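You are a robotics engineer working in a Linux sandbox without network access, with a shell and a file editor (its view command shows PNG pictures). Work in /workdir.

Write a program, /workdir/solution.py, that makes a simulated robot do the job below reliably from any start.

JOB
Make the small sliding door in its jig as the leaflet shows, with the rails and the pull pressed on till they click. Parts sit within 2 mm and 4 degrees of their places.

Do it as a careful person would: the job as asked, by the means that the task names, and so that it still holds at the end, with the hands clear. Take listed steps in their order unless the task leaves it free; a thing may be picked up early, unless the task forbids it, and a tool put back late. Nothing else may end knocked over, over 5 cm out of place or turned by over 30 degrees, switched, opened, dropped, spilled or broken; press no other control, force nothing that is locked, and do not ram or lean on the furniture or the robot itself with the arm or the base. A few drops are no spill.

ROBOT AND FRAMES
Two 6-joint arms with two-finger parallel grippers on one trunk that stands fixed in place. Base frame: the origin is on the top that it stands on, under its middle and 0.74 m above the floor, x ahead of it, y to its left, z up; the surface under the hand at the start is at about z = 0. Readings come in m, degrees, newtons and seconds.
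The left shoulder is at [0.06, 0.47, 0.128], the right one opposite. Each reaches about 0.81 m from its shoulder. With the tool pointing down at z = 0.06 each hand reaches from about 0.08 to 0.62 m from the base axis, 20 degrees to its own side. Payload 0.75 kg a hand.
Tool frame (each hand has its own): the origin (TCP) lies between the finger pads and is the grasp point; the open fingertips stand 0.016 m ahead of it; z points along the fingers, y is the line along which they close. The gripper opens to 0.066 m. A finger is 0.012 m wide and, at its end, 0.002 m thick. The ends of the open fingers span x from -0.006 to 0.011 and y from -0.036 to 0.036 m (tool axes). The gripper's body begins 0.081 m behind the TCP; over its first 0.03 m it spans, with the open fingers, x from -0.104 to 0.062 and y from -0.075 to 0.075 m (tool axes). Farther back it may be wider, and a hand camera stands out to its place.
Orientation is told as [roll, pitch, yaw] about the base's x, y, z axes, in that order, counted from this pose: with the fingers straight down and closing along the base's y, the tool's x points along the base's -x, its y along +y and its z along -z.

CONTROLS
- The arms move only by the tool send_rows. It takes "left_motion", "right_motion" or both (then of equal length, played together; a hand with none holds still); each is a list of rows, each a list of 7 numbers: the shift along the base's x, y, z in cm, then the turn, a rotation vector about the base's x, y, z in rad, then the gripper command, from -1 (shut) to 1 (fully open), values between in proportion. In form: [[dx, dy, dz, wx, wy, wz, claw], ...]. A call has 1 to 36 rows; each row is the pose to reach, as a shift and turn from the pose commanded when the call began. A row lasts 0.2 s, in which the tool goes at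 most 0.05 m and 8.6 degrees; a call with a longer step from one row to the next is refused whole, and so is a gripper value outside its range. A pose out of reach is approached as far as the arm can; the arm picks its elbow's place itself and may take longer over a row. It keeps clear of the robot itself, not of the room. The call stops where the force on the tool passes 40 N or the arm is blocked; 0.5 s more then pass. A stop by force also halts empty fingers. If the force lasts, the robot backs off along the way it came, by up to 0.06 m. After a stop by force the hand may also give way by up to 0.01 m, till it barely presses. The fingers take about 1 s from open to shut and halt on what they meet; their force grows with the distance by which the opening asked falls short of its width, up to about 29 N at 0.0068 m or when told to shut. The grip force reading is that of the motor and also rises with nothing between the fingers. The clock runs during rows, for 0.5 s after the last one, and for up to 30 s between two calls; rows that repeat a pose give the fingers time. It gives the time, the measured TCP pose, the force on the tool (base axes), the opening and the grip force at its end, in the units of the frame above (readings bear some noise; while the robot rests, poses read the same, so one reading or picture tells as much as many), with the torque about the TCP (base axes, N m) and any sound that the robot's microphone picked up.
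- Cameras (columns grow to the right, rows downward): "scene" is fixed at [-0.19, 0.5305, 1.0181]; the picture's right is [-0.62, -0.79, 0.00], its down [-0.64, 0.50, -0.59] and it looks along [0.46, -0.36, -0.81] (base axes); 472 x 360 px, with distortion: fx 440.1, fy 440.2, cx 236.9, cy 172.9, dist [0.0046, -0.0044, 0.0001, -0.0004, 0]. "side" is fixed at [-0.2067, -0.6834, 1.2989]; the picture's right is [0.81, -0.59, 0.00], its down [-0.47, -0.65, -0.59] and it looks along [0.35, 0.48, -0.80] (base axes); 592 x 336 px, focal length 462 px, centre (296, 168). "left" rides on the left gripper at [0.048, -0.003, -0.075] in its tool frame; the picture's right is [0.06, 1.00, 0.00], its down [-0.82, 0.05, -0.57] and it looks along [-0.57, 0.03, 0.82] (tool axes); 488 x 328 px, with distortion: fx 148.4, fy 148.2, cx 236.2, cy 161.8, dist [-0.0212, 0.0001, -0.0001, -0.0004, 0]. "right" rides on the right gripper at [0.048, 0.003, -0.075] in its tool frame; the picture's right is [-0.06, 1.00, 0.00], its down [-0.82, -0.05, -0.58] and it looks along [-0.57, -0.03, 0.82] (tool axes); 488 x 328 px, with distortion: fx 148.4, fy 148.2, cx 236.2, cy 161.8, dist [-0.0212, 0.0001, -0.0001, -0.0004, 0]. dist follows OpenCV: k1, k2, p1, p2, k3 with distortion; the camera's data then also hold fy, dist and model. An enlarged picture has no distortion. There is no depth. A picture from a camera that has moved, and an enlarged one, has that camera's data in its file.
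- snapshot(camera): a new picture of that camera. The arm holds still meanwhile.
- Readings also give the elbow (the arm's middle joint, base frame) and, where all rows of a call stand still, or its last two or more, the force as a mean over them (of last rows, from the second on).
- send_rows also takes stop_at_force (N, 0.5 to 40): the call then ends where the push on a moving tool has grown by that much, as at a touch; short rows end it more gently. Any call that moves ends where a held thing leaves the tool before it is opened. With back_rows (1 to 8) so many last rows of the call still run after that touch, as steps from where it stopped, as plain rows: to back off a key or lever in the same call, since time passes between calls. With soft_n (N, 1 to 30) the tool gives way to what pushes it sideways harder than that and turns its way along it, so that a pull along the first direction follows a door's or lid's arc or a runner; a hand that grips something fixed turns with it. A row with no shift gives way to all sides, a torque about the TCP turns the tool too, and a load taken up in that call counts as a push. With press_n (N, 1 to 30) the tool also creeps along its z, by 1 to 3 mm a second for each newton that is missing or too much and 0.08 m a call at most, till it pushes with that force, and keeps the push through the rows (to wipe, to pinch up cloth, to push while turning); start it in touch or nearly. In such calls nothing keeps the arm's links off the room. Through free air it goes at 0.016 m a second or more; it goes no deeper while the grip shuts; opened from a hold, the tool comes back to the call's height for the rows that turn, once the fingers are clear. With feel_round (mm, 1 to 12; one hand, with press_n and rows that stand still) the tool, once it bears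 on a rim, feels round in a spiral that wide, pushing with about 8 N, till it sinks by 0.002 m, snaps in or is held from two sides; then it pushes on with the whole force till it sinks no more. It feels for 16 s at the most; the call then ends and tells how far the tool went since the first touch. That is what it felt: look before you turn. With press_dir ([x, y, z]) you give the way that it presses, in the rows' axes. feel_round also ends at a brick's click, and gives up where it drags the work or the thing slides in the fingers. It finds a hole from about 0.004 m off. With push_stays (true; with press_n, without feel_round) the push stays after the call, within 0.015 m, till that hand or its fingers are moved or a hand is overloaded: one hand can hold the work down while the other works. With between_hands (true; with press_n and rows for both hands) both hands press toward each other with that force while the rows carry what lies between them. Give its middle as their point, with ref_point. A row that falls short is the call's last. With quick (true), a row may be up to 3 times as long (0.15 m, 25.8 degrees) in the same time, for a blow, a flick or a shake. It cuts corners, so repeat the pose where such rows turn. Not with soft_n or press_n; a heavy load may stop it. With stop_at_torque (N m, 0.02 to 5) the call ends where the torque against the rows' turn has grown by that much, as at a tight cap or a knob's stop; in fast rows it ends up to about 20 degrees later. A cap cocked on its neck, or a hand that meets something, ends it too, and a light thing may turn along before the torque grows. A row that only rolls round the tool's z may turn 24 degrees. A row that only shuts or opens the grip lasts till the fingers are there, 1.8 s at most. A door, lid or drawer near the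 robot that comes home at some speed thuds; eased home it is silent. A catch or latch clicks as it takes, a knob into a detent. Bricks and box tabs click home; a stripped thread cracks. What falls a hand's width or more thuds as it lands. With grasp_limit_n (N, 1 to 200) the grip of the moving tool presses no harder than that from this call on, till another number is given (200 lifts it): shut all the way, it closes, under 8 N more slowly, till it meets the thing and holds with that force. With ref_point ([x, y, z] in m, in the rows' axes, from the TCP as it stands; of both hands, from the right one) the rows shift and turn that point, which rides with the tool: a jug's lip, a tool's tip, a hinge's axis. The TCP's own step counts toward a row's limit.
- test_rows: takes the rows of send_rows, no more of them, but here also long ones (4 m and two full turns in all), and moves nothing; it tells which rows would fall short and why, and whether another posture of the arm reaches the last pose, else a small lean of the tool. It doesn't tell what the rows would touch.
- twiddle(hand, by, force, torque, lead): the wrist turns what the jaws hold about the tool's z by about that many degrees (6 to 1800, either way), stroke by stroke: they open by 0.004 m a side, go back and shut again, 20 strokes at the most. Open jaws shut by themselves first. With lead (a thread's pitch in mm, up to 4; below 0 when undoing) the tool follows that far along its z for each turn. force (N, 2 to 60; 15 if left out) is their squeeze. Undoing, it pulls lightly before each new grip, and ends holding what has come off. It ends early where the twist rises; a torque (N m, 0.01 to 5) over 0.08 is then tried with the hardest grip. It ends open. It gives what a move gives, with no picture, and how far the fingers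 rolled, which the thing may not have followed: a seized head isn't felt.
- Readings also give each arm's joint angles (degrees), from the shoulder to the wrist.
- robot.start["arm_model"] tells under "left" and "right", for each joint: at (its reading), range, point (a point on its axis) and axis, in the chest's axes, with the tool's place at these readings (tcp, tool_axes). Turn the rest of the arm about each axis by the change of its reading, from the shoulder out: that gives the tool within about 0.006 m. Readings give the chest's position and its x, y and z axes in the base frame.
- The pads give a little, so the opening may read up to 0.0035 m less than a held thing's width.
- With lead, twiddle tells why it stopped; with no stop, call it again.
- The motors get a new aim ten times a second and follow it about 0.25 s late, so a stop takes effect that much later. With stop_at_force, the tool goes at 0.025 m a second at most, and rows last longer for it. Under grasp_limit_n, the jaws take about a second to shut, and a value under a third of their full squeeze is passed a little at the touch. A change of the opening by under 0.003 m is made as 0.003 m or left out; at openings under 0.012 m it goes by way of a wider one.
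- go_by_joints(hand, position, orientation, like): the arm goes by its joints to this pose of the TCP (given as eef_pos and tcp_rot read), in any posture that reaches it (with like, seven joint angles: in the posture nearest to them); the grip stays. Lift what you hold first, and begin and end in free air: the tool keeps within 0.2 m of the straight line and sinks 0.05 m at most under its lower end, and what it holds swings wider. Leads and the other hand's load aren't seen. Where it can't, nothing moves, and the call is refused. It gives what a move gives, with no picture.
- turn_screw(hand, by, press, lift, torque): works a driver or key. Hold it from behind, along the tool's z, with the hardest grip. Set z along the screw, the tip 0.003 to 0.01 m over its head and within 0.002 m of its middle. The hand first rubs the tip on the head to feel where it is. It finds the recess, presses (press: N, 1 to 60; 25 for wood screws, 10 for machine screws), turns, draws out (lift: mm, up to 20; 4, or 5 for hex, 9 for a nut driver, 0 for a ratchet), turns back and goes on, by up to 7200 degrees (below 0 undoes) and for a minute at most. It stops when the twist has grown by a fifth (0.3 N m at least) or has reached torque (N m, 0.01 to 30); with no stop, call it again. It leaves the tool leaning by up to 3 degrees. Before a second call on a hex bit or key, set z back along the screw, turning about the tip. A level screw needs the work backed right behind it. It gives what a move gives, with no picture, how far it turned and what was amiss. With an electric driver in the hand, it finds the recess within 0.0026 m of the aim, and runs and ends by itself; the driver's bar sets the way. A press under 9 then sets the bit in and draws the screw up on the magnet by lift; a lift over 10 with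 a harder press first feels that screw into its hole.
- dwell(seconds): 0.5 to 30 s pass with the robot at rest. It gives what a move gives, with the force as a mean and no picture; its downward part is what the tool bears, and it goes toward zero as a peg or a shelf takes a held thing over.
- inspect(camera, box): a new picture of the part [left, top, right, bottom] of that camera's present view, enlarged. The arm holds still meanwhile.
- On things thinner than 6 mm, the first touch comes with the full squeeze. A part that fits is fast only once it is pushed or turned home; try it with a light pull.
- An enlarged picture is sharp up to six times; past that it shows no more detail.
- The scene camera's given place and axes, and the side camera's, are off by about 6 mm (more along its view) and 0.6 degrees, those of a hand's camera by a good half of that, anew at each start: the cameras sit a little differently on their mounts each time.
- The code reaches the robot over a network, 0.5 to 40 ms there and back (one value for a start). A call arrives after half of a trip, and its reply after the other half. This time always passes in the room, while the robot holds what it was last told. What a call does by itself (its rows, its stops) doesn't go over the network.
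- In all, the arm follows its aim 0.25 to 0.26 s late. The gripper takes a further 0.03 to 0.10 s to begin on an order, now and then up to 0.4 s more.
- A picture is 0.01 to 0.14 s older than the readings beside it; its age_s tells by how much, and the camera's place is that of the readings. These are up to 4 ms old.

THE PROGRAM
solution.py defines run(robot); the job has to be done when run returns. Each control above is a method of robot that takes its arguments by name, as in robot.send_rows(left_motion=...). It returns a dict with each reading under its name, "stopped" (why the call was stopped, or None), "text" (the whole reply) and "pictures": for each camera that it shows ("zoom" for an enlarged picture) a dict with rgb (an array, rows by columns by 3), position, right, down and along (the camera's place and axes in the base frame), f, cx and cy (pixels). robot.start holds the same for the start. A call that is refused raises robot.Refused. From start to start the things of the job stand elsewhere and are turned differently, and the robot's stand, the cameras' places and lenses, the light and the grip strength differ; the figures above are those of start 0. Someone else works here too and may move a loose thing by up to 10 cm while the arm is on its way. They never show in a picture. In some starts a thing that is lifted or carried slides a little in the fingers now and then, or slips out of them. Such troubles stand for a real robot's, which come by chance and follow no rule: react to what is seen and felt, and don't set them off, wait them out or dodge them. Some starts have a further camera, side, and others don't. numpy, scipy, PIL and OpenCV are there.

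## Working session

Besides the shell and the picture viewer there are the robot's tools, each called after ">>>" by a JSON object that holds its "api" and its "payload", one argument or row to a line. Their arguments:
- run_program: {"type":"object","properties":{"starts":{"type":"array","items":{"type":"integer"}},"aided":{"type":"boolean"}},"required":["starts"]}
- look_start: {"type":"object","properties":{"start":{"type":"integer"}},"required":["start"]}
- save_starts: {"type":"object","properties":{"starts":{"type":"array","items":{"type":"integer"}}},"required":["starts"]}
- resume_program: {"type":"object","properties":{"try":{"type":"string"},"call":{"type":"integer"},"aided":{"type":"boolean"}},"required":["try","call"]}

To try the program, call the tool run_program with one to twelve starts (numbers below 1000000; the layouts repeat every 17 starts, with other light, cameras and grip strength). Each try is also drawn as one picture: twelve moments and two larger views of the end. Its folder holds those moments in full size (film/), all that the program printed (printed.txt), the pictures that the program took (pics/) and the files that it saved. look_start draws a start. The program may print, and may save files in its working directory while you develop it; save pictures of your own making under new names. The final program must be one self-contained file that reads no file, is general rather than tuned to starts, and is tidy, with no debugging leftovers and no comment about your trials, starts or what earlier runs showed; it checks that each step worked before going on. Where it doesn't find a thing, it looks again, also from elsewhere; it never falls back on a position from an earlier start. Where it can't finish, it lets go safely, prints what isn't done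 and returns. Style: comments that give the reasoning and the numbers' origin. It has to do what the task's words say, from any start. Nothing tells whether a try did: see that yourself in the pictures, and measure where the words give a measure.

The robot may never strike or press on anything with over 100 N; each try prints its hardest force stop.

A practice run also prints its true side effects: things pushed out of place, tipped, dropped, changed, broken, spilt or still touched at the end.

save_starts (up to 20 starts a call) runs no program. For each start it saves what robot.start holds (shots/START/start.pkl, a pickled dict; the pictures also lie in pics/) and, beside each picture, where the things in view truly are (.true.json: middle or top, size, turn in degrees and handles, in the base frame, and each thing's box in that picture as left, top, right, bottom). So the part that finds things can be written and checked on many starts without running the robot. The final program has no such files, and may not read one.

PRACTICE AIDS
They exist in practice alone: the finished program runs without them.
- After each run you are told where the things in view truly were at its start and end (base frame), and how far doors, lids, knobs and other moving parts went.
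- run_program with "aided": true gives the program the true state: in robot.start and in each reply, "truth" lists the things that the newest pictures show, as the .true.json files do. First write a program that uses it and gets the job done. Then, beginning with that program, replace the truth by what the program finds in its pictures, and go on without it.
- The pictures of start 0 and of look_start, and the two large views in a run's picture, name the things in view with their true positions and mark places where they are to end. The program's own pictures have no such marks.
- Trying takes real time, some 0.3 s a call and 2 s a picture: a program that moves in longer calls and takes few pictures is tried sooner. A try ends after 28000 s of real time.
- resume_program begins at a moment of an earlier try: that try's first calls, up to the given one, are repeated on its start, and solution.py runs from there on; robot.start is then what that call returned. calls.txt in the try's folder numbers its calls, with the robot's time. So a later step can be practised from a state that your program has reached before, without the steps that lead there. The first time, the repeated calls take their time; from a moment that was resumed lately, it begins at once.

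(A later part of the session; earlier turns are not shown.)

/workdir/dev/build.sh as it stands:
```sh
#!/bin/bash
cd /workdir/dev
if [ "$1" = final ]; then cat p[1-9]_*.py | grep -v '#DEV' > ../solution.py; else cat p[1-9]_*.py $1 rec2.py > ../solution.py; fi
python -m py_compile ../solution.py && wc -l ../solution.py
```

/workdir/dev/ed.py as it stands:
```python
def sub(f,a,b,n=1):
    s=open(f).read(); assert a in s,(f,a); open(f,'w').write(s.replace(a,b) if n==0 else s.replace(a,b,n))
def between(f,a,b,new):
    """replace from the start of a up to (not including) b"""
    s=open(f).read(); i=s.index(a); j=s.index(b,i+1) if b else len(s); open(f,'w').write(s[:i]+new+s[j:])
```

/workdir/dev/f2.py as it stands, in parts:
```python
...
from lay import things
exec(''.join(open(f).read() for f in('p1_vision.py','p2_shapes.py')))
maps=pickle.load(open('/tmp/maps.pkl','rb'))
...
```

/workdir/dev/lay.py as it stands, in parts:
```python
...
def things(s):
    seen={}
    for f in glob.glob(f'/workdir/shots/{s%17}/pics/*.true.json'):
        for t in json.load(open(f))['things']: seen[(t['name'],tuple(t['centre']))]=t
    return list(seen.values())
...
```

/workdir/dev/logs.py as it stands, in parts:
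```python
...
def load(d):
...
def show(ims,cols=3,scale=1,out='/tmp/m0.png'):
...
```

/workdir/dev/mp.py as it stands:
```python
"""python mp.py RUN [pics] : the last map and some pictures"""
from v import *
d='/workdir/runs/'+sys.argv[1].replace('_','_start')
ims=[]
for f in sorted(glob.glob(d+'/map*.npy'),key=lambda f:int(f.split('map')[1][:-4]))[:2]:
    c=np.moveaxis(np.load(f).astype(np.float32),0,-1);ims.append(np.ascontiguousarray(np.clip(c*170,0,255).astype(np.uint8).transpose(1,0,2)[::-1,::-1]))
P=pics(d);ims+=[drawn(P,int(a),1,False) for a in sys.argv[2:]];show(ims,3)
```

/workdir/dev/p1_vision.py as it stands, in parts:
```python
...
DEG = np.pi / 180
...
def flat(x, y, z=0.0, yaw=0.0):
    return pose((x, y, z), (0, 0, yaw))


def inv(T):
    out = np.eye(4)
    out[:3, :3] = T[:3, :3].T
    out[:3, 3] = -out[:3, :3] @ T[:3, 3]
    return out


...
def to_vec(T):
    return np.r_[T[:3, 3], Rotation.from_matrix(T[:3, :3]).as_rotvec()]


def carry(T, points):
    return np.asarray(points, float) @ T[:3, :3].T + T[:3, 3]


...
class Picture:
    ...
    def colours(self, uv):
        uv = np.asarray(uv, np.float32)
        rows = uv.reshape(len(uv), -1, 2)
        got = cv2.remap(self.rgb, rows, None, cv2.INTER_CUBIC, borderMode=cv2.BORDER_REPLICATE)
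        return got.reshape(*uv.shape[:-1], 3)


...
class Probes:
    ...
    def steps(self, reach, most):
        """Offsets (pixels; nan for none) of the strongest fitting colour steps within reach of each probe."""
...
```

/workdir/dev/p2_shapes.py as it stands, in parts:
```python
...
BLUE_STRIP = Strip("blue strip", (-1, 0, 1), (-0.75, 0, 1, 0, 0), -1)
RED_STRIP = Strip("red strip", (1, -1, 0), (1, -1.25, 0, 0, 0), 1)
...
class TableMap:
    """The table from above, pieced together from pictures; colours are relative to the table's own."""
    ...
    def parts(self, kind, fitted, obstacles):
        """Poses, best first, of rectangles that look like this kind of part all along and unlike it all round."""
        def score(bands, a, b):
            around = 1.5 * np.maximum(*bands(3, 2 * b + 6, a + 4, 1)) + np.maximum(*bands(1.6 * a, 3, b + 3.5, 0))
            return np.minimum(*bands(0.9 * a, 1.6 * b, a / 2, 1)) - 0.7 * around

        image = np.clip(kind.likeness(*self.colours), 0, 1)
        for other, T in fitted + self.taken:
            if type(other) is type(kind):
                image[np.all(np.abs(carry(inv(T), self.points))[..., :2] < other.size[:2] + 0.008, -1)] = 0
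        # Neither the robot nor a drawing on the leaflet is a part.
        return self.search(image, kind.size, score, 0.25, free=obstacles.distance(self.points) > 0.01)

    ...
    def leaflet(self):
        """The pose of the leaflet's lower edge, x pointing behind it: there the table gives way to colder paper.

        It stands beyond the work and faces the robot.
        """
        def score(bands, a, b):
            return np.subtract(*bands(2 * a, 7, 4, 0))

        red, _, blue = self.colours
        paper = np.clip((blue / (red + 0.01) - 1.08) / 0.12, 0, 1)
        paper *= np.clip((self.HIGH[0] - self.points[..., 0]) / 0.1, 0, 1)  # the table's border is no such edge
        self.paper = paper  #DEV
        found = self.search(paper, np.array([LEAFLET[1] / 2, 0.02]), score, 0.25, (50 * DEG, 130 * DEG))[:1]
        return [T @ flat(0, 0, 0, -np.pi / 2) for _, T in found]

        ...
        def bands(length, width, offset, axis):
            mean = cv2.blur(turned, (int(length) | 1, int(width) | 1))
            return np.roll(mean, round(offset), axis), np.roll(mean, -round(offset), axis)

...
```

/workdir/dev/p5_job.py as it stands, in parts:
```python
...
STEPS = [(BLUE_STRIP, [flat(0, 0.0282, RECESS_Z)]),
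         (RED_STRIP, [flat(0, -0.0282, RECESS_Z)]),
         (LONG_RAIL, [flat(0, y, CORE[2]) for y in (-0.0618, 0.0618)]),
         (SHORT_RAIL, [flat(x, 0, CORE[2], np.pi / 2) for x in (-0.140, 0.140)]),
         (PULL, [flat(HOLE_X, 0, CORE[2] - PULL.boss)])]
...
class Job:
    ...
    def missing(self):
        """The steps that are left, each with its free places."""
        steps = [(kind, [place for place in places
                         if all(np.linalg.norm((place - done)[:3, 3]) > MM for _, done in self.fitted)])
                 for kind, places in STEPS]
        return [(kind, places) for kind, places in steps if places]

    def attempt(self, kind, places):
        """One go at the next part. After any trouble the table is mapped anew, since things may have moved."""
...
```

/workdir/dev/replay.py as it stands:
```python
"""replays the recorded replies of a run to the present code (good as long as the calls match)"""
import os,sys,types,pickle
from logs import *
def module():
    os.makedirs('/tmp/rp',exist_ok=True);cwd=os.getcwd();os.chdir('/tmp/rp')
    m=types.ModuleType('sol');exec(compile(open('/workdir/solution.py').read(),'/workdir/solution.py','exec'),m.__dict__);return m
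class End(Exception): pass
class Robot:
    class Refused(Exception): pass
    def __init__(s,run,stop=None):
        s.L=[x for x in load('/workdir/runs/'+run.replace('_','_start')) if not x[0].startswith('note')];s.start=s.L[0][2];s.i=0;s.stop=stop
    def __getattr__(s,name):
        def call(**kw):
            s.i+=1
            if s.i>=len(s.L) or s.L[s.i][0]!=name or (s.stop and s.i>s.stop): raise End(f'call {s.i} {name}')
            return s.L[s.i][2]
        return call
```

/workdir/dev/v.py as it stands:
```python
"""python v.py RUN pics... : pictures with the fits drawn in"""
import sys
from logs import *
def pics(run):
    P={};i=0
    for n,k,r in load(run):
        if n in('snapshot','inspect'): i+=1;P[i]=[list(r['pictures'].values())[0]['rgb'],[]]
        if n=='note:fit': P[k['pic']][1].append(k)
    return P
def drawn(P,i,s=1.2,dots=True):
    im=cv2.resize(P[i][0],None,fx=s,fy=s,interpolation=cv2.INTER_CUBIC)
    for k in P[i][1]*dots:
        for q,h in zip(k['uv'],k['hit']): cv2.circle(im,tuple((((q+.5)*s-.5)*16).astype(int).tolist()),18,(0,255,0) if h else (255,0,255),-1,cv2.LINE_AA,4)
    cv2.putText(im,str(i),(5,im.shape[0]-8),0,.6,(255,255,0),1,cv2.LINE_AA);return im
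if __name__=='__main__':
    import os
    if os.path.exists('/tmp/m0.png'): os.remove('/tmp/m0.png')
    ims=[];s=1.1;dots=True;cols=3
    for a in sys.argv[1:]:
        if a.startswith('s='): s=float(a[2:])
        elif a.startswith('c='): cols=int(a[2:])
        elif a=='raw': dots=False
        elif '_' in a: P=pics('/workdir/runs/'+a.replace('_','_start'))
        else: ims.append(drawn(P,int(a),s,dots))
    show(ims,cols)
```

```bash
cd /workdir; K='seen kind=red|DONE|plan|slipped|lies kind=red' N=40 W=150 ./L 020_59 ' steer ' | tail -32; cd dev; python v.py 020_59 107 143 s=1 2>&1 | cut -c1-200; cp /tmp/m0.png /tmp/m1.png; python - <<'E'
from v import *
d='/workdir/runs/020_start59'
ims=[]
for f in sorted(glob.glob(d+'/map*.npy'),key=lambda f:int(f.split('map')[1][:-4]))[1:4]:
    c=np.moveaxis(np.load(f).astype(np.float32),0,-1);ims.append(cv2.resize(np.ascontiguousarray(np.clip(c*170,0,255).astype(np.uint8).transpose(1,0,2)[::-1,::-1])[70:190,110:310],None,fx=2,fy=2))
show(ims,3)
E
cd ..;  N=12 W=200 ./L 020_69 ' steer | fit .*good=True| test | sink | align | held | route | leaflet '; grep -B8 "can't be brought" runs/020_start60/log.txt | cut -c1-200
```

```text
c225 p74 seen kind=red strip at=[54.1 207.0 90.0 84.0]
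c233 p80 lies kind=red strip at=[126.6 64.4 22.2 0.2 9.7 3.1] T=red:217,98,24,-87,10
c234 p80 plan kind=red strip cost=0.1679 arm=left at=[215.5 95.9 22.2 -7.5 7.8 93.1] grip=[-2.7 0.0 13.0 0.0 0.0 180.0] goal=[0.0 -28.2 0.0] direct=Tr
c268 p89 TROUBLE why=the red strip slipped out of the fingers T=red:271,19,20,-88,0
c377 p143 DONE kind=blue strip T=red:271,19,20,-88,0
c377 p143 seen kind=red strip at=
c412 p161 DONE kind=blue strip T=red:271,19,20,-88,0
c412 p161 seen kind=red strip at=
c557 p233 DONE kind=blue strip T=red:271,19,20,-88,0
c557 p233 seen kind=red strip at=
c665 p287 DONE kind=blue strip T=red:271,19,20,-88,0
c665 p287 seen kind=red strip at=
c845 p377 DONE kind=blue strip T=red:271,19,20,-88,0
c845 p377 seen kind=red strip at=
c1025 p467 DONE kind=blue strip T=red:271,19,20,-88,0
c1025 p467 seen kind=red strip at=[26.0 285.0 24.0 99.0]
c1034 p473 lies kind=red strip at=[48.4 9.9 17.7 -0.2 -0.1 1.5] T=red:271,19,20,-88,0
c1035 p473 plan kind=red strip cost=0.5149 arm=right at=[270.2 17.9 17.7 -0.0 -0.2 91.8] grip=[2.7 0.0 13.0 0.0 0.0 0.0] goal=[0.0 -28.2 0.0] direct=T
c1123 p491 lies kind=red strip at=[-0.3 -28.3 13.8 0.0 -0.1 0.1] T=blue:252,-29,16,-90,0
c1123 p491 DONE kind=red strip T=blue:252,-29,16,-90,0
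c1129 p494 plan kind=long rail cost=0.1428 arm=left at=[405.4 307.9 0.0 -0.0 -0.0 86.9] grip=[92.3 -0.0 18.5 0.0 0.0 180.0] goal=[0.0 -61.8 0.0] direc
c1278 p507 DONE kind=long rail T=long:344,-30,24,-90,0
c1284 p510 plan kind=long rail cost=0.1531 arm=left at=[281.4 363.9 0.0 -0.0 0.0 88.8] grip=[92.3 -0.0 18.5 0.0 0.0 180.0] goal=[0.0 61.8 0.0] direct=
c1424 p523 DONE kind=long rail T=long:220,-31,24,-90,0
c1430 p526 plan kind=short rail cost=0.09287 arm=right at=[341.2 -369.7 -0.0 0.0 -0.0 146.0] grip=[-2.7 0.0 18.5 0.0 0.0 180.0] goal=[-140.0 0.0 90.0]
c1517 p538 DONE kind=short rail T=short:281,-171,24,-90,0
c1522 p541 plan kind=short rail cost=4.062 arm=right at=[140.6 -222.0 0.0 0.0 -0.0 87.1] grip=[2.7 0.0 18.5 0.0 0.0 0.0] goal=[33.4 0.0 0.0] direct=Fa
c1565 p553 TROUBLE why=the short rail slipped out of the fingers T=short:283,5,24,0,0
c1601 p571 plan kind=short rail cost=0.2484 arm=left at=[282.7 3.2 17.9 0.0 -0.0 90.4] grip=[-2.7 0.0 18.5 0.0 0.0 180.0] goal=[140.0 0.0 90.0] direct
c1680 p583 DONE kind=short rail T=short:280,110,24,91,0
c1686 p586 plan kind=pull cost=3.729 arm=right at=[321.7 -463.7 0.0 -0.0 0.0 152.3] grip=[1.9 -1.9 20.5 0.0 0.0 -45.0] goal=[95.1 0.0 135.0] direct=Tr
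c1797 p599 DONE kind=pull T=brass:280,66,15,39,0
c19 p10 fit what=jig_at good=False share=0.4875/0.4875 d=[1.0 0.1 1.2 -0.1 -0.2 -0.1] found={jig:39/80}
c30 p16 seen kind=blue strip at=
c30 p16 TROUBLE why=no blue strip was found within reach
c39 p19 fit what=jig_at good=False share=0.5345/0.5345 d=[-0.4 -0.4 0.9 0.1 -0.0 0.0] found={jig:31/58}
c59 p28 fit what=door_at good=False share=0/0 d=[0.0 0.0 0.0 0.0 0.0 0.0]
c59 p28 seen kind=blue strip at=[99.7 294.0 -387.0 105.0]
c68 p34 lies kind=blue strip at=[-307.5 -60.8 16.0 -0.0 0.1 12.4]
c68 p34 notch hues=-0.2493/0.5953
c69 p34 plan kind=blue strip cost=0.1442 arm=right at=[294.4 -387.1 16.0 -0.1 0.1 102.8] grip=[2.7 0.0 13.0 0.0 0.0 0.0] goal=[0.0 28.2 0.0] direct=True
c98 p40 gripped w=0.0551 miss=[-0.1 -0.5 -0.1 -0.1 -0.0 -0.0] tip=[0.1 0.5 -2.9]
c125 p46 hover d=[1.2 -0.6 3.3 -0.4 -0.7 0.1] T=blue:203,-78,28,-90,1
c128 p46 touch d=[0.6 -0.5 -0.4 -0.3 -0.3 0.1] push=0.244 T=blue:203,-79,24,-90,0
c246 p59 t215 steer miss=[1.9 -15.1 -0.7 0.5 0.0 0.1] push=-0.3227 lag=[0.0 0.0 0.0 0.0 0.0 0.0]
c247 p59 t215 TEXT text=left hand out of reach, approached as far as the arm can: row 1 (row 1: the arm is stretched; short by 0.004 m and 0.0 degrees)
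c247 p59 t215 steer miss=[1.9 -15.1 -0.6 0.5 0.0 0.1] push=-0.06281 lag=[0.0 0.0 0.0 0.0 0.0 0.0]
c248 p59 t216 TEXT text=left hand out of reach, approached as far as the arm can: row 1 (row 1: the arm is stretched; short by 0.003 m and 0.0 degrees)
c248 p59 t216 steer miss=[1.8 -15.2 -0.6 0.5 0.0 0.1] push=-0.7085 lag=[0.0 0.0 0.0 0.0 0.0 0.0]
c249 p59 t217 TEXT text=left hand out of reach, approached as far as the arm can: row 1 (row 1: the arm is stretched; short by 0.003 m and 0.0 degrees)
c249 p59 t217 steer miss=[2.0 -16.7 3.8 0.1 -0.0 -0.2] push=-0.2869 lag=[0.0 0.0 0.0 0.0 0.0 0.0]
c250 p59 t218 TEXT text=left hand out of reach, approached as far as the arm can: row 1 (row 1: the arm is stretched; short by 0.004 m and 0.0 degrees)
c250 p59 t218 TROUBLE why=the red strip can't be brought over its place T=red:308,-16,37,-89,1
```

View /tmp/m0.png

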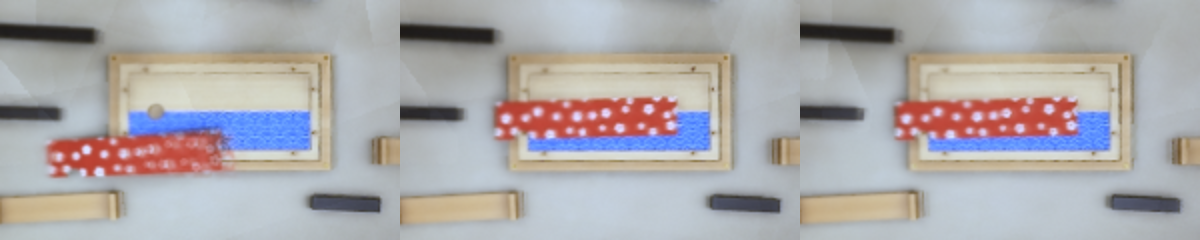

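View /tmp/m1.png

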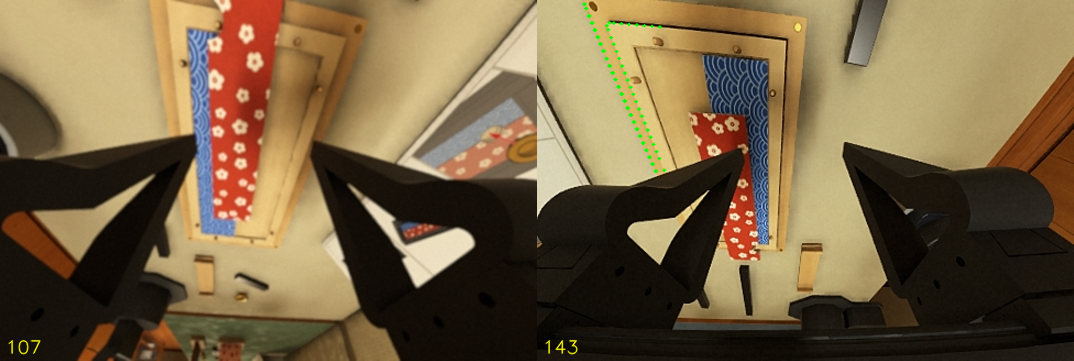

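```bash
cd /workdir; grep -h leaflet runs/020_start69/log.txt | cut -c1-150;  K='plan|held|gripped|TROUBLE|hover' N=16 W=170 ./L 020_60 ' steer ' | tail -11; cd dev; cat leaf.py; OMP_NUM_THREADS=1 python leaf.py 020 2>&1 | cut -c1-160 | head -60;  python mp.py 020_69 2>&1 | cut -c1-200
```

```text
c30 p16 t45 leaflet at=[279.0 -468.0 0.0 0.0 0.0 13.3] door=[231.6 -79.8 0.0 0.0 0.0 90.4]
c59 p28 t95 leaflet at=[438.0 -72.0 0.0 0.0 0.0 8.0] door=[232.0 -79.8 0.0 0.0 0.0 90.4]
c161 p47 plan kind=red strip cost=0.477 arm=left at=[141.2 247.2 16.0 0.1 -0.1 81.2] grip=[-2.7 0.0 13.0 0.0 0.0 180.0] goal=[0.0 -28.2 0.0] direct=True
c190 p53 gripped w=0.0552 miss=[-0.7 0.0 0.8 0.1 -0.1 -0.2] tip=[0.7 -0.0 -3.8]
c194 p56 held tip=[2.9 0.1 -3.7] turn=[-15.6 -0.9 178.9] T=red:138,251,64,-101,9
c200 p59 held tip=[3.4 0.2 -3.3] turn=[-22.1 -1.6 178.2] T=red:300,-15,62,-90,4
c250 p59 TROUBLE why=the red strip can't be brought over its place T=red:308,-16,37,-89,1
c308 p83 plan kind=red strip cost=0.4926 arm=left at=[143.5 250.4 16.0 -0.1 -0.0 78.7] grip=[-2.7 0.0 13.0 0.0 0.0 180.0] goal=[0.0 -28.2 0.0] direct=True
c338 p89 gripped w=0.0552 miss=[-1.9 -0.3 0.2 0.0 0.3 0.1] tip=[1.9 0.3 -3.2]
c339 p89 TEXT text=stopped in row 6 (left hand): the held thing left the tool; the commanded pose is now the measured one
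c339 p89 TROUBLE why=the red strip slipped out of the fingers T=red:133,251,18,-105,0
c384 p113 plan kind=red strip cost=0.7622 arm=left at=[136.5 249.3 16.0 -0.2 -0.1 75.0] grip=[-2.7 0.0 13.0 0.0 0.0 180.0] goal=[0.0 -28.2 0.0] direct=True
c415 p119 gripped w=0.0552 miss=[0.2 0.3 0.4 -0.0 -0.0 -0.1] tip=[-0.2 -0.3 -3.4]
from replay import *
m=module();np.set_printoptions(precision=0,suppress=True)
for d in sorted(glob.glob('/workdir/runs/0*')):
    for f in sorted(glob.glob(d+'/map*.npy'))[:2]:
        t=m.TableMap.__new__(m.TableMap);x,y=(np.arange(a,b,t.CELL) for a,b in zip(t.LOW,t.HIGH));t.points=np.stack(np.meshgrid(x,y,[.014]),-1)[:,:,0].astype(np.float32)
        t.colours=np.load(f).astype(np.float32)
        if t.colours.shape[1:]==t.points.shape[:2] and d.split('/')[-1]>=sys.argv[1]: print(f[14:],[(m.to_vec(T)*m.U)[[0,1,5]] for T in t.leaflet()])
020_start57/map30.npy [array([465.,  72.,   9.])]
020_start57/map783.npy [array([465.,  72.,   9.])]
020_start58/map30.npy [array([504.,  57.,   5.])]
020_start59/map1016.npy [array([477.,  30.,  -9.])]
020_start59/map1592.npy [array([477.,  30.,  -8.])]
020_start60/map291.npy [array([519., -30.,   0.])]
020_start60/map30.npy [array([522., -30.,   0.])]
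020_start61/map30.npy [array([519.,  81.,  -1.])]
020_start61/map351.npy [array([519.,  81.,  -1.])]
020_start62/map30.npy [array([522.,  -3.,   0.])]
020_start62/map400.npy [array([519.,  -3.,   0.])]
020_start63/map30.npy [array([426., -36.,  16.])]
020_start64/map228.npy [array([510.,  18.,   1.])]
020_start64/map30.npy [array([513.,  18.,   1.])]
020_start65/map30.npy [array([453., 141.,  -1.])]
020_start66/map30.npy [array([474., 147.,   3.])]
020_start69/map30.npy [array([ 279., -468.,   13.])]
020_start69/map59.npy [array([438., -72.,   8.])]
020_start72/map30.npy [array([462.,  75.,  -5.])]
```

View /tmp/m0.png

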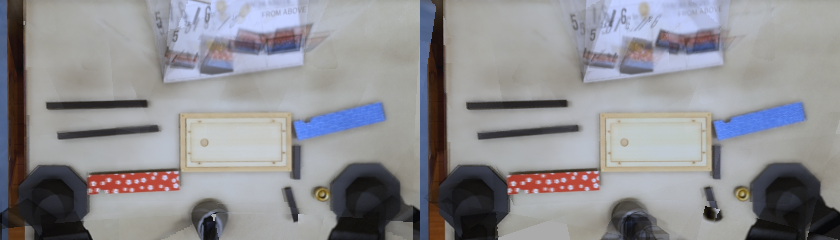

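```bash
cd /workdir/dev; cat > leaf2.py <<'E'
from replay import *
from lay import things
m=module();np.set_printoptions(precision=2,suppress=True)
TRUE={0:None,1:(.535,-.062,-83),6:(.561,.087,-81),7:(.60,.065,-85),12:(.52,-.009,-74),10:(.619,.086,-91),13:(.61,.02,-89)}
for d in sorted(glob.glob('/workdir/runs/0*')):
    if d.split('/')[-1]<sys.argv[1]: continue
    n=int(d.split('start')[1])%17
    t=[(*t['centre'][:2],t['yaw']) for t in things(n) if 'leaflet' in t['name']]
    c=t[0] if t else TRUE.get(n)
    if c is None: continue
    T=m.flat(c[0],c[1],0,np.radians(c[2]+90))@m.flat(-.0975,0)
    for f in sorted(glob.glob(d+'/map*.npy'),key=lambda f:int(f.split('map')[1][:-4]))[:1]:
        t=m.TableMap.__new__(m.TableMap);x,y=(np.arange(a,b,t.CELL) for a,b in zip(t.LOW,t.HIGH));t.points=np.stack(np.meshgrid(x,y,[.014]),-1)[:,:,0].astype(np.float32)
        t.colours=np.load(f).astype(np.float32)
        if t.colours.shape[1:]!=t.points.shape[:2]: continue
        p=m.carry(m.inv(T),t.points);band=lambda a,b:np.median(t.colours[:,(p[...,0]>a)&(p[...,0]<b)&(abs(p[...,1])<.19)],1)
        found=[];s0=t.search
        def s(*a,**k): found.extend(s0(*a,**k));return found
        t.search=s;L=t.leaflet(*eval(sys.argv[2]) if len(sys.argv)>2 else ())
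        print(d[-3:],'L',n,'paper',band(.005,.03),'table',band(-.035,-.01),'scores',np.array([s for s,_ in found[:2]]),'off',[(m.to_vec(m.inv(T)@l)*m.U)[[0,1,5]].round() for l in L][:1])
E
OMP_NUM_THREADS=1 python leaf2.py 012 2>&1 | sed 's/array//' | cut -c1-160
```

```text
t11 L 11 paper [1.19 1.29 1.55] table [1.04 1.07 1.08] scores [0.89 0.65] off [([-0.00, -4.00,  0.00])]
rt2 L 2 paper [1.15 1.23 1.44] table [1.01 1.02 1.03] scores [0.86 0.65] off [([-2.00,  1.00, -0.00])]
rt7 L 7 paper [1.16 1.23 1.42] table [1.01 1.02 1.01] scores [0.86 0.66] off [([1.00, 0.00, 0.00])]
t11 L 11 paper [1.19 1.29 1.54] table [1.04 1.07 1.09] scores [0.89 0.65] off [([-0.00, -4.00,  0.00])]
t12 L 12 paper [1.06 1.12 1.30] table [0.98 0.98 0.97] scores [0.78 0.65] off [([-0.00, -0.00,  0.00])]
rt7 L 7 paper [1.15 1.22 1.41] table [1.01 1.02 1.01] scores [0.85 0.66] off [([1.00, 0.00, 0.00])]
t35 L 1 paper [1.10 1.18 1.38] table [1.02 1.04 1.04] scores [0.84 0.65] off [([0.00, 2.00, 1.00])]
t37 L 3 paper [1.16 1.23 1.44] table [1.00 1.00 1.01] scores [0.90 0.66] off [([-1.00,  6.00,  1.00])]
t38 L 4 paper [1.08 1.16 1.36] table [0.93 0.93 0.95] scores [0.77 0.65] off [([-13.00,   7.00,   1.00])]
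t39 L 5 paper [1.13 1.20 1.42] table [0.96 0.97 0.97] scores [0.81 0.65] off [([-3.00,  1.00,  0.00])]
t40 L 6 paper [1.12 1.20 1.41] table [1.00 1.01 1.02] scores [0.81 0.65] off [([0.00, 0.00, 0.00])]
t42 L 8 paper [1.09 1.16 1.37] table [0.97 0.98 0.98] scores [0.81 0.65] off [([-7.00, -0.00,  1.00])]
t43 L 9 paper [1.14 1.22 1.44] table [1.03 1.05 1.06] scores [0.90 0.73] off [([ 2.00, -2.00,  1.00])]
t44 L 10 paper [1.20 1.30 1.57] table [1.08 1.11 1.14] scores [0.89 0.65] off [([ -2.00, -10.00,  -0.00])]
t47 L 13 paper [1.24 1.34 1.59] table [1.11 1.15 1.16] scores [0.90 0.66] off [([ 0.00, -3.00,  0.00])]
t48 L 14 paper [1.10 1.15 1.35] table [0.87 0.87 0.87] scores [0.79 0.65] off [([-3.00,  2.00, -0.00])]
t49 L 15 paper [1.16 1.23 1.46] table [0.98 0.99 0.99] scores [0.84 0.65] off [([-8.00, -1.00,  1.00])]
t50 L 16 paper [1.14 1.23 1.46] table [1.05 1.06 1.08] scores [0.87 0.65] off [([-0.00, -5.00, -1.00])]
t52 L 1 paper [1.07 1.11 1.27] table [0.98 0.98 0.99] scores [0.75 0.65] off [([0.00, 2.00, 1.00])]
t54 L 3 paper [1.15 1.23 1.46] table [0.99 1.00 1.01] scores [0.85 0.65] off [([-1.00,  3.00,  1.00])]
t56 L 5 paper [1.12 1.17 1.37] table [0.93 0.93 0.94] scores [0.76 0.64] off [([-3.00,  1.00,  0.00])]
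t57 L 6 paper [1.16 1.25 1.45] table [1.01 1.04 1.04] scores [0.84 0.66] off [([0.00, 0.00, 0.00])]
t58 L 7 paper [1.15 1.23 1.46] table [1.02 1.03 1.03] scores [0.86 0.64] off [([1.00, 0.00, 0.00])]
t59 L 8 paper [1.15 1.24 1.46] table [0.99 1.01 1.01] scores [0.85 0.65] off [([-7.00, -0.00,  1.00])]
t60 L 9 paper [1.19 1.31 1.58] table [1.06 1.09 1.11] scores [0.90 0.68] off [([ 2.00, -5.00,  1.00])]
t61 L 10 paper [1.16 1.25 1.51] table [1.04 1.06 1.07] scores [0.86 0.64] off [([-2.00, -7.00, -0.00])]
t62 L 11 paper [1.20 1.28 1.53] table [1.02 1.04 1.05] scores [0.89 0.64] off [([-0.00, -4.00,  0.00])]
t63 L 12 paper [1.05 1.10 1.27] table [0.96 0.96 0.93] scores [0.65 0.64] off [([-0.00, -0.00,  0.00])]
t64 L 13 paper [1.14 1.22 1.44] table [1.01 1.04 1.04] scores [0.90 0.66] off [([ 0.00, -0.00,  0.00])]
t65 L 14 paper [1.11 1.17 1.34] table [0.83 0.84 0.84] scores [0.73 0.65] off [([ 0.00,  5.00, -0.00])]
t66 L 15 paper [1.13 1.19 1.42] table [0.93 0.92 0.92] scores [0.83 0.65] off [([-8.00, -1.00,  1.00])]
t69 L 1 paper [1.07 1.11 1.26] table [0.95 0.95 0.94] scores [0.65 0.63] off [([-206.00, -372.00,    6.00])]
t72 L 4 paper [1.14 1.21 1.40] table [0.93 0.93 0.93] scores [0.78 0.65] off [([-13.00,   7.00,   1.00])]
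```

```bash
cd /workdir/dev; python - <<'E'
from ed import *
f='p2_shapes.py'
sub(f,"paper = np.clip((blue / (red + 0.01) - 1.08) / 0.12, 0, 1)","paper = np.clip(np.minimum((blue / (red + 0.01) - 1.06) / 0.12, (red - 0.75) / 0.15), 0, 1)")
sub(f,"gives way to colder paper","gives way to light, cold paper")
sub(f,"if type(other) is type(kind):","if other is kind or (isinstance(other, Rail) and isinstance(kind, Rail)):")
f='p5_job.py'
sub(f,'''                 for kind, places in STEPS]
''','''                 for kind, places in STEPS]
        if 0 < self.setbacks[RED_STRIP] <= self.setbacks[BLUE_STRIP]:
            steps[:2] = steps[1::-1]  # a fallen red strip may hide the blue one from its second check
''')
E
OMP_NUM_THREADS=1 python leaf2.py 014 2>&1 | sed 's/array//;s/paper.*scores//' | cut -c1-60 | paste - -
```

```text
t11 L 11  [0.89 0.65] off [([-0.00, -4.00,  0.00])]	t12 L 12  [0.78 0.65] off [([-0.00, -0.00,  0.00])]
rt7 L 7  [0.85 0.66] off [([1.00, 0.00, 0.00])]	t35 L 1  [0.84 0.65] off [([0.00, 2.00, 1.00])]
t37 L 3  [0.90 0.66] off [([-1.00,  6.00,  1.00])]	t38 L 4  [0.77 0.65] off [([-13.00,   7.00,   1.00])]
t39 L 5  [0.81 0.65] off [([-3.00,  1.00,  0.00])]	t40 L 6  [0.81 0.65] off [([0.00, 0.00, 0.00])]
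t42 L 8  [0.81 0.65] off [([-7.00, -0.00,  1.00])]	t43 L 9  [0.90 0.73] off [([ 2.00, -2.00,  1.00])]
t44 L 10  [0.89 0.65] off [([ -2.00, -10.00,  -0.00])]	t47 L 13  [0.90 0.66] off [([ 0.00, -3.00,  0.00])]
t48 L 14  [0.79 0.65] off [([-3.00,  2.00, -0.00])]	t49 L 15  [0.84 0.65] off [([-8.00, -1.00,  1.00])]
t50 L 16  [0.87 0.65] off [([-0.00, -5.00, -1.00])]	t52 L 1  [0.75 0.65] off [([0.00, 2.00, 1.00])]
t54 L 3  [0.85 0.65] off [([-1.00,  3.00,  1.00])]	t56 L 5  [0.76 0.64] off [([-3.00,  1.00,  0.00])]
t57 L 6  [0.84 0.66] off [([0.00, 0.00, 0.00])]	t58 L 7  [0.86 0.64] off [([1.00, 0.00, 0.00])]
t59 L 8  [0.85 0.65] off [([-7.00, -0.00,  1.00])]	t60 L 9  [0.90 0.68] off [([ 2.00, -5.00,  1.00])]
t61 L 10  [0.86 0.64] off [([-2.00, -7.00, -0.00])]	t62 L 11  [0.89 0.64] off [([-0.00, -4.00,  0.00])]
t63 L 12  [0.65 0.64] off [([-0.00, -0.00,  0.00])]	t64 L 13  [0.90 0.66] off [([ 0.00, -0.00,  0.00])]
t65 L 14  [0.73 0.65] off [([ 0.00,  5.00, -0.00])]	t66 L 15  [0.83 0.65] off [([-8.00, -1.00,  1.00])]
t69 L 1  [0.65 0.63] off [([-206.00, -372.00,    6.00])]	t72 L 4  [0.78 0.65] off [([-13.00,   7.00,   1.00])]
```

```bash
cd /workdir/dev; bash build.sh; OMP_NUM_THREADS=1 python leaf2.py 019 2>&1 | sed 's/array//;s/paper.*scores//;s/\.00//g' | cut -c1-60 | paste - - -
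```

```text
1635 ../solution.py
t43 L 9  [0.85 0.26] off [([ 2, -2,  1])]	t44 L 10  [0.83 0.29] off [([ -2, -10,  -0])]	t47 L 13  [0.86 0.28] off [([ 0, -3,  0])]
t48 L 14  [0.79 0.66] off [([-3,  2, -0])]	t49 L 15  [0.81 0.43] off [([-8, -1,  1])]	t50 L 16  [0.83 0.28] off [([-3, -5, -1])]
t52 L 1  [0.76 0.63] off [([0, 2, 1])]	t54 L 3  [0.83 0.30] off [([-1,  3,  1])]	t56 L 5  [0.78 0.55] off [([-6,  1,  0])]
t57 L 6  [0.83 0.45] off [([0, 0, 0])]	t58 L 7  [0.84 0.31] off [([1, 0, 0])]	t59 L 8  [0.83 0.36] off [([-7, -0,  1])]
t60 L 9  [0.87 0.30] off [([-1, -5,  1])]	t61 L 10  [0.86 0.27] off [([-2, -7, -0])]	t62 L 11  [0.85 0.26] off [([-4, -4,  0])]
t63 L 12  [0.69 0.56] off [([-0, -0,  0])]	t64 L 13  [0.86 0.29] off [([-3, -0,  0])]	t65 L 14  [0.73 0.57] off [([-3,  5, -0])]
t66 L 15  [0.81 0.35] off [([-8, -1,  1])]	t69 L 1  [0.67 0.61] off [([-3, -1,  1])]	t72 L 4  [0.80 0.52] off [([-13,   7,   1])]
```

```bash
cd /workdir/dev; python - <<'E'
from ed import *
f='p2_shapes.py'
sub(f,"            return np.subtract(*bands(2 * a, 7, 4, 0))\n","            # The edge of a drawing would have more paper within 9 cm before it.\n            return np.subtract(*bands(2 * a, 7, 4, 0)) - bands(2 * a, 23, 19, 0)[1]\n")
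E
bash build.sh; OMP_NUM_THREADS=1 python leaf2.py 019 2>&1 | sed 's/array//;s/paper.*scores//;s/\.00//g' | cut -c1-60 | paste - - -
```

```text
1636 ../solution.py
t43 L 9  [0.85 0.26] off [([ 2, -2,  1])]	t44 L 10  [0.79 0.27] off [([ -2, -10,  -0])]	t47 L 13  [0.85 0.28] off [([ 0, -3,  0])]
t48 L 14  [0.79 0.30] off [([-3,  2, -0])]	t49 L 15  [0.80 0.26] off [([-8, -1,  1])]	t50 L 16  [0.82 0.27] off [([-3, -5, -1])]
t52 L 1  [0.75 0.33] off [([0, 2, 1])]	t54 L 3  [0.82 0.26] off [([-1,  3,  1])]	t56 L 5  [0.78 0.26] off [([-6,  1,  0])]
t57 L 6  [0.83 0.28] off [([0, 0, 0])]	t58 L 7  [0.84 0.27] off [([1, 0, 0])]	t59 L 8  [0.82 0.28] off [([-7, -0,  1])]
t60 L 9  [0.85 0.26] off [([-1, -5,  1])]	t61 L 10  [0.86 0.27] off [([-2, -7, -0])]	t62 L 11  [0.85 0.26] off [([-4, -4,  0])]
t63 L 12  [0.69 0.31] off [([-0, -0,  0])]	t64 L 13  [0.86 0.29] off [([-3, -0,  0])]	t65 L 14  [0.73 0.28] off [([-3,  5, -0])]
t66 L 15  [0.81 0.26] off [([-8, -1,  1])]	t69 L 1  [0.67 0.33] off [([-3, -1,  1])]	t72 L 4  [0.80 0.27] off [([-13,   7,   1])]
```

```bash
cd /workdir/dev; python - <<'E'
from ed import *
sub('p2_shapes.py',"score, 0.25, (50 * DEG","score, 0.35, (50 * DEG")
E
bash build.sh
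cat > /workdir/C <<'E'
#!/usr/bin/env python
"""C RUNNO : list the files a run leaves"""
import sys,glob
print(sorted(f.split('/')[-1] for f in glob.glob(f'/workdir/runs/{sys.argv[1]}/*')))
E
python /workdir/C 020_start69; rm /workdir/C; df -h /workdir | tail -1; du -sh /workdir/runs
```

```text
1636 ../solution.py
['calls.txt', 'film', 'film.png', 'log.pkl', 'log.txt', 'map30.npy', 'map59.npy', 'pics', 'printed.txt', 'solution.py']
/dev/vda        252G  7.1G   75G   9% /
5.1G	/workdir/runs
```

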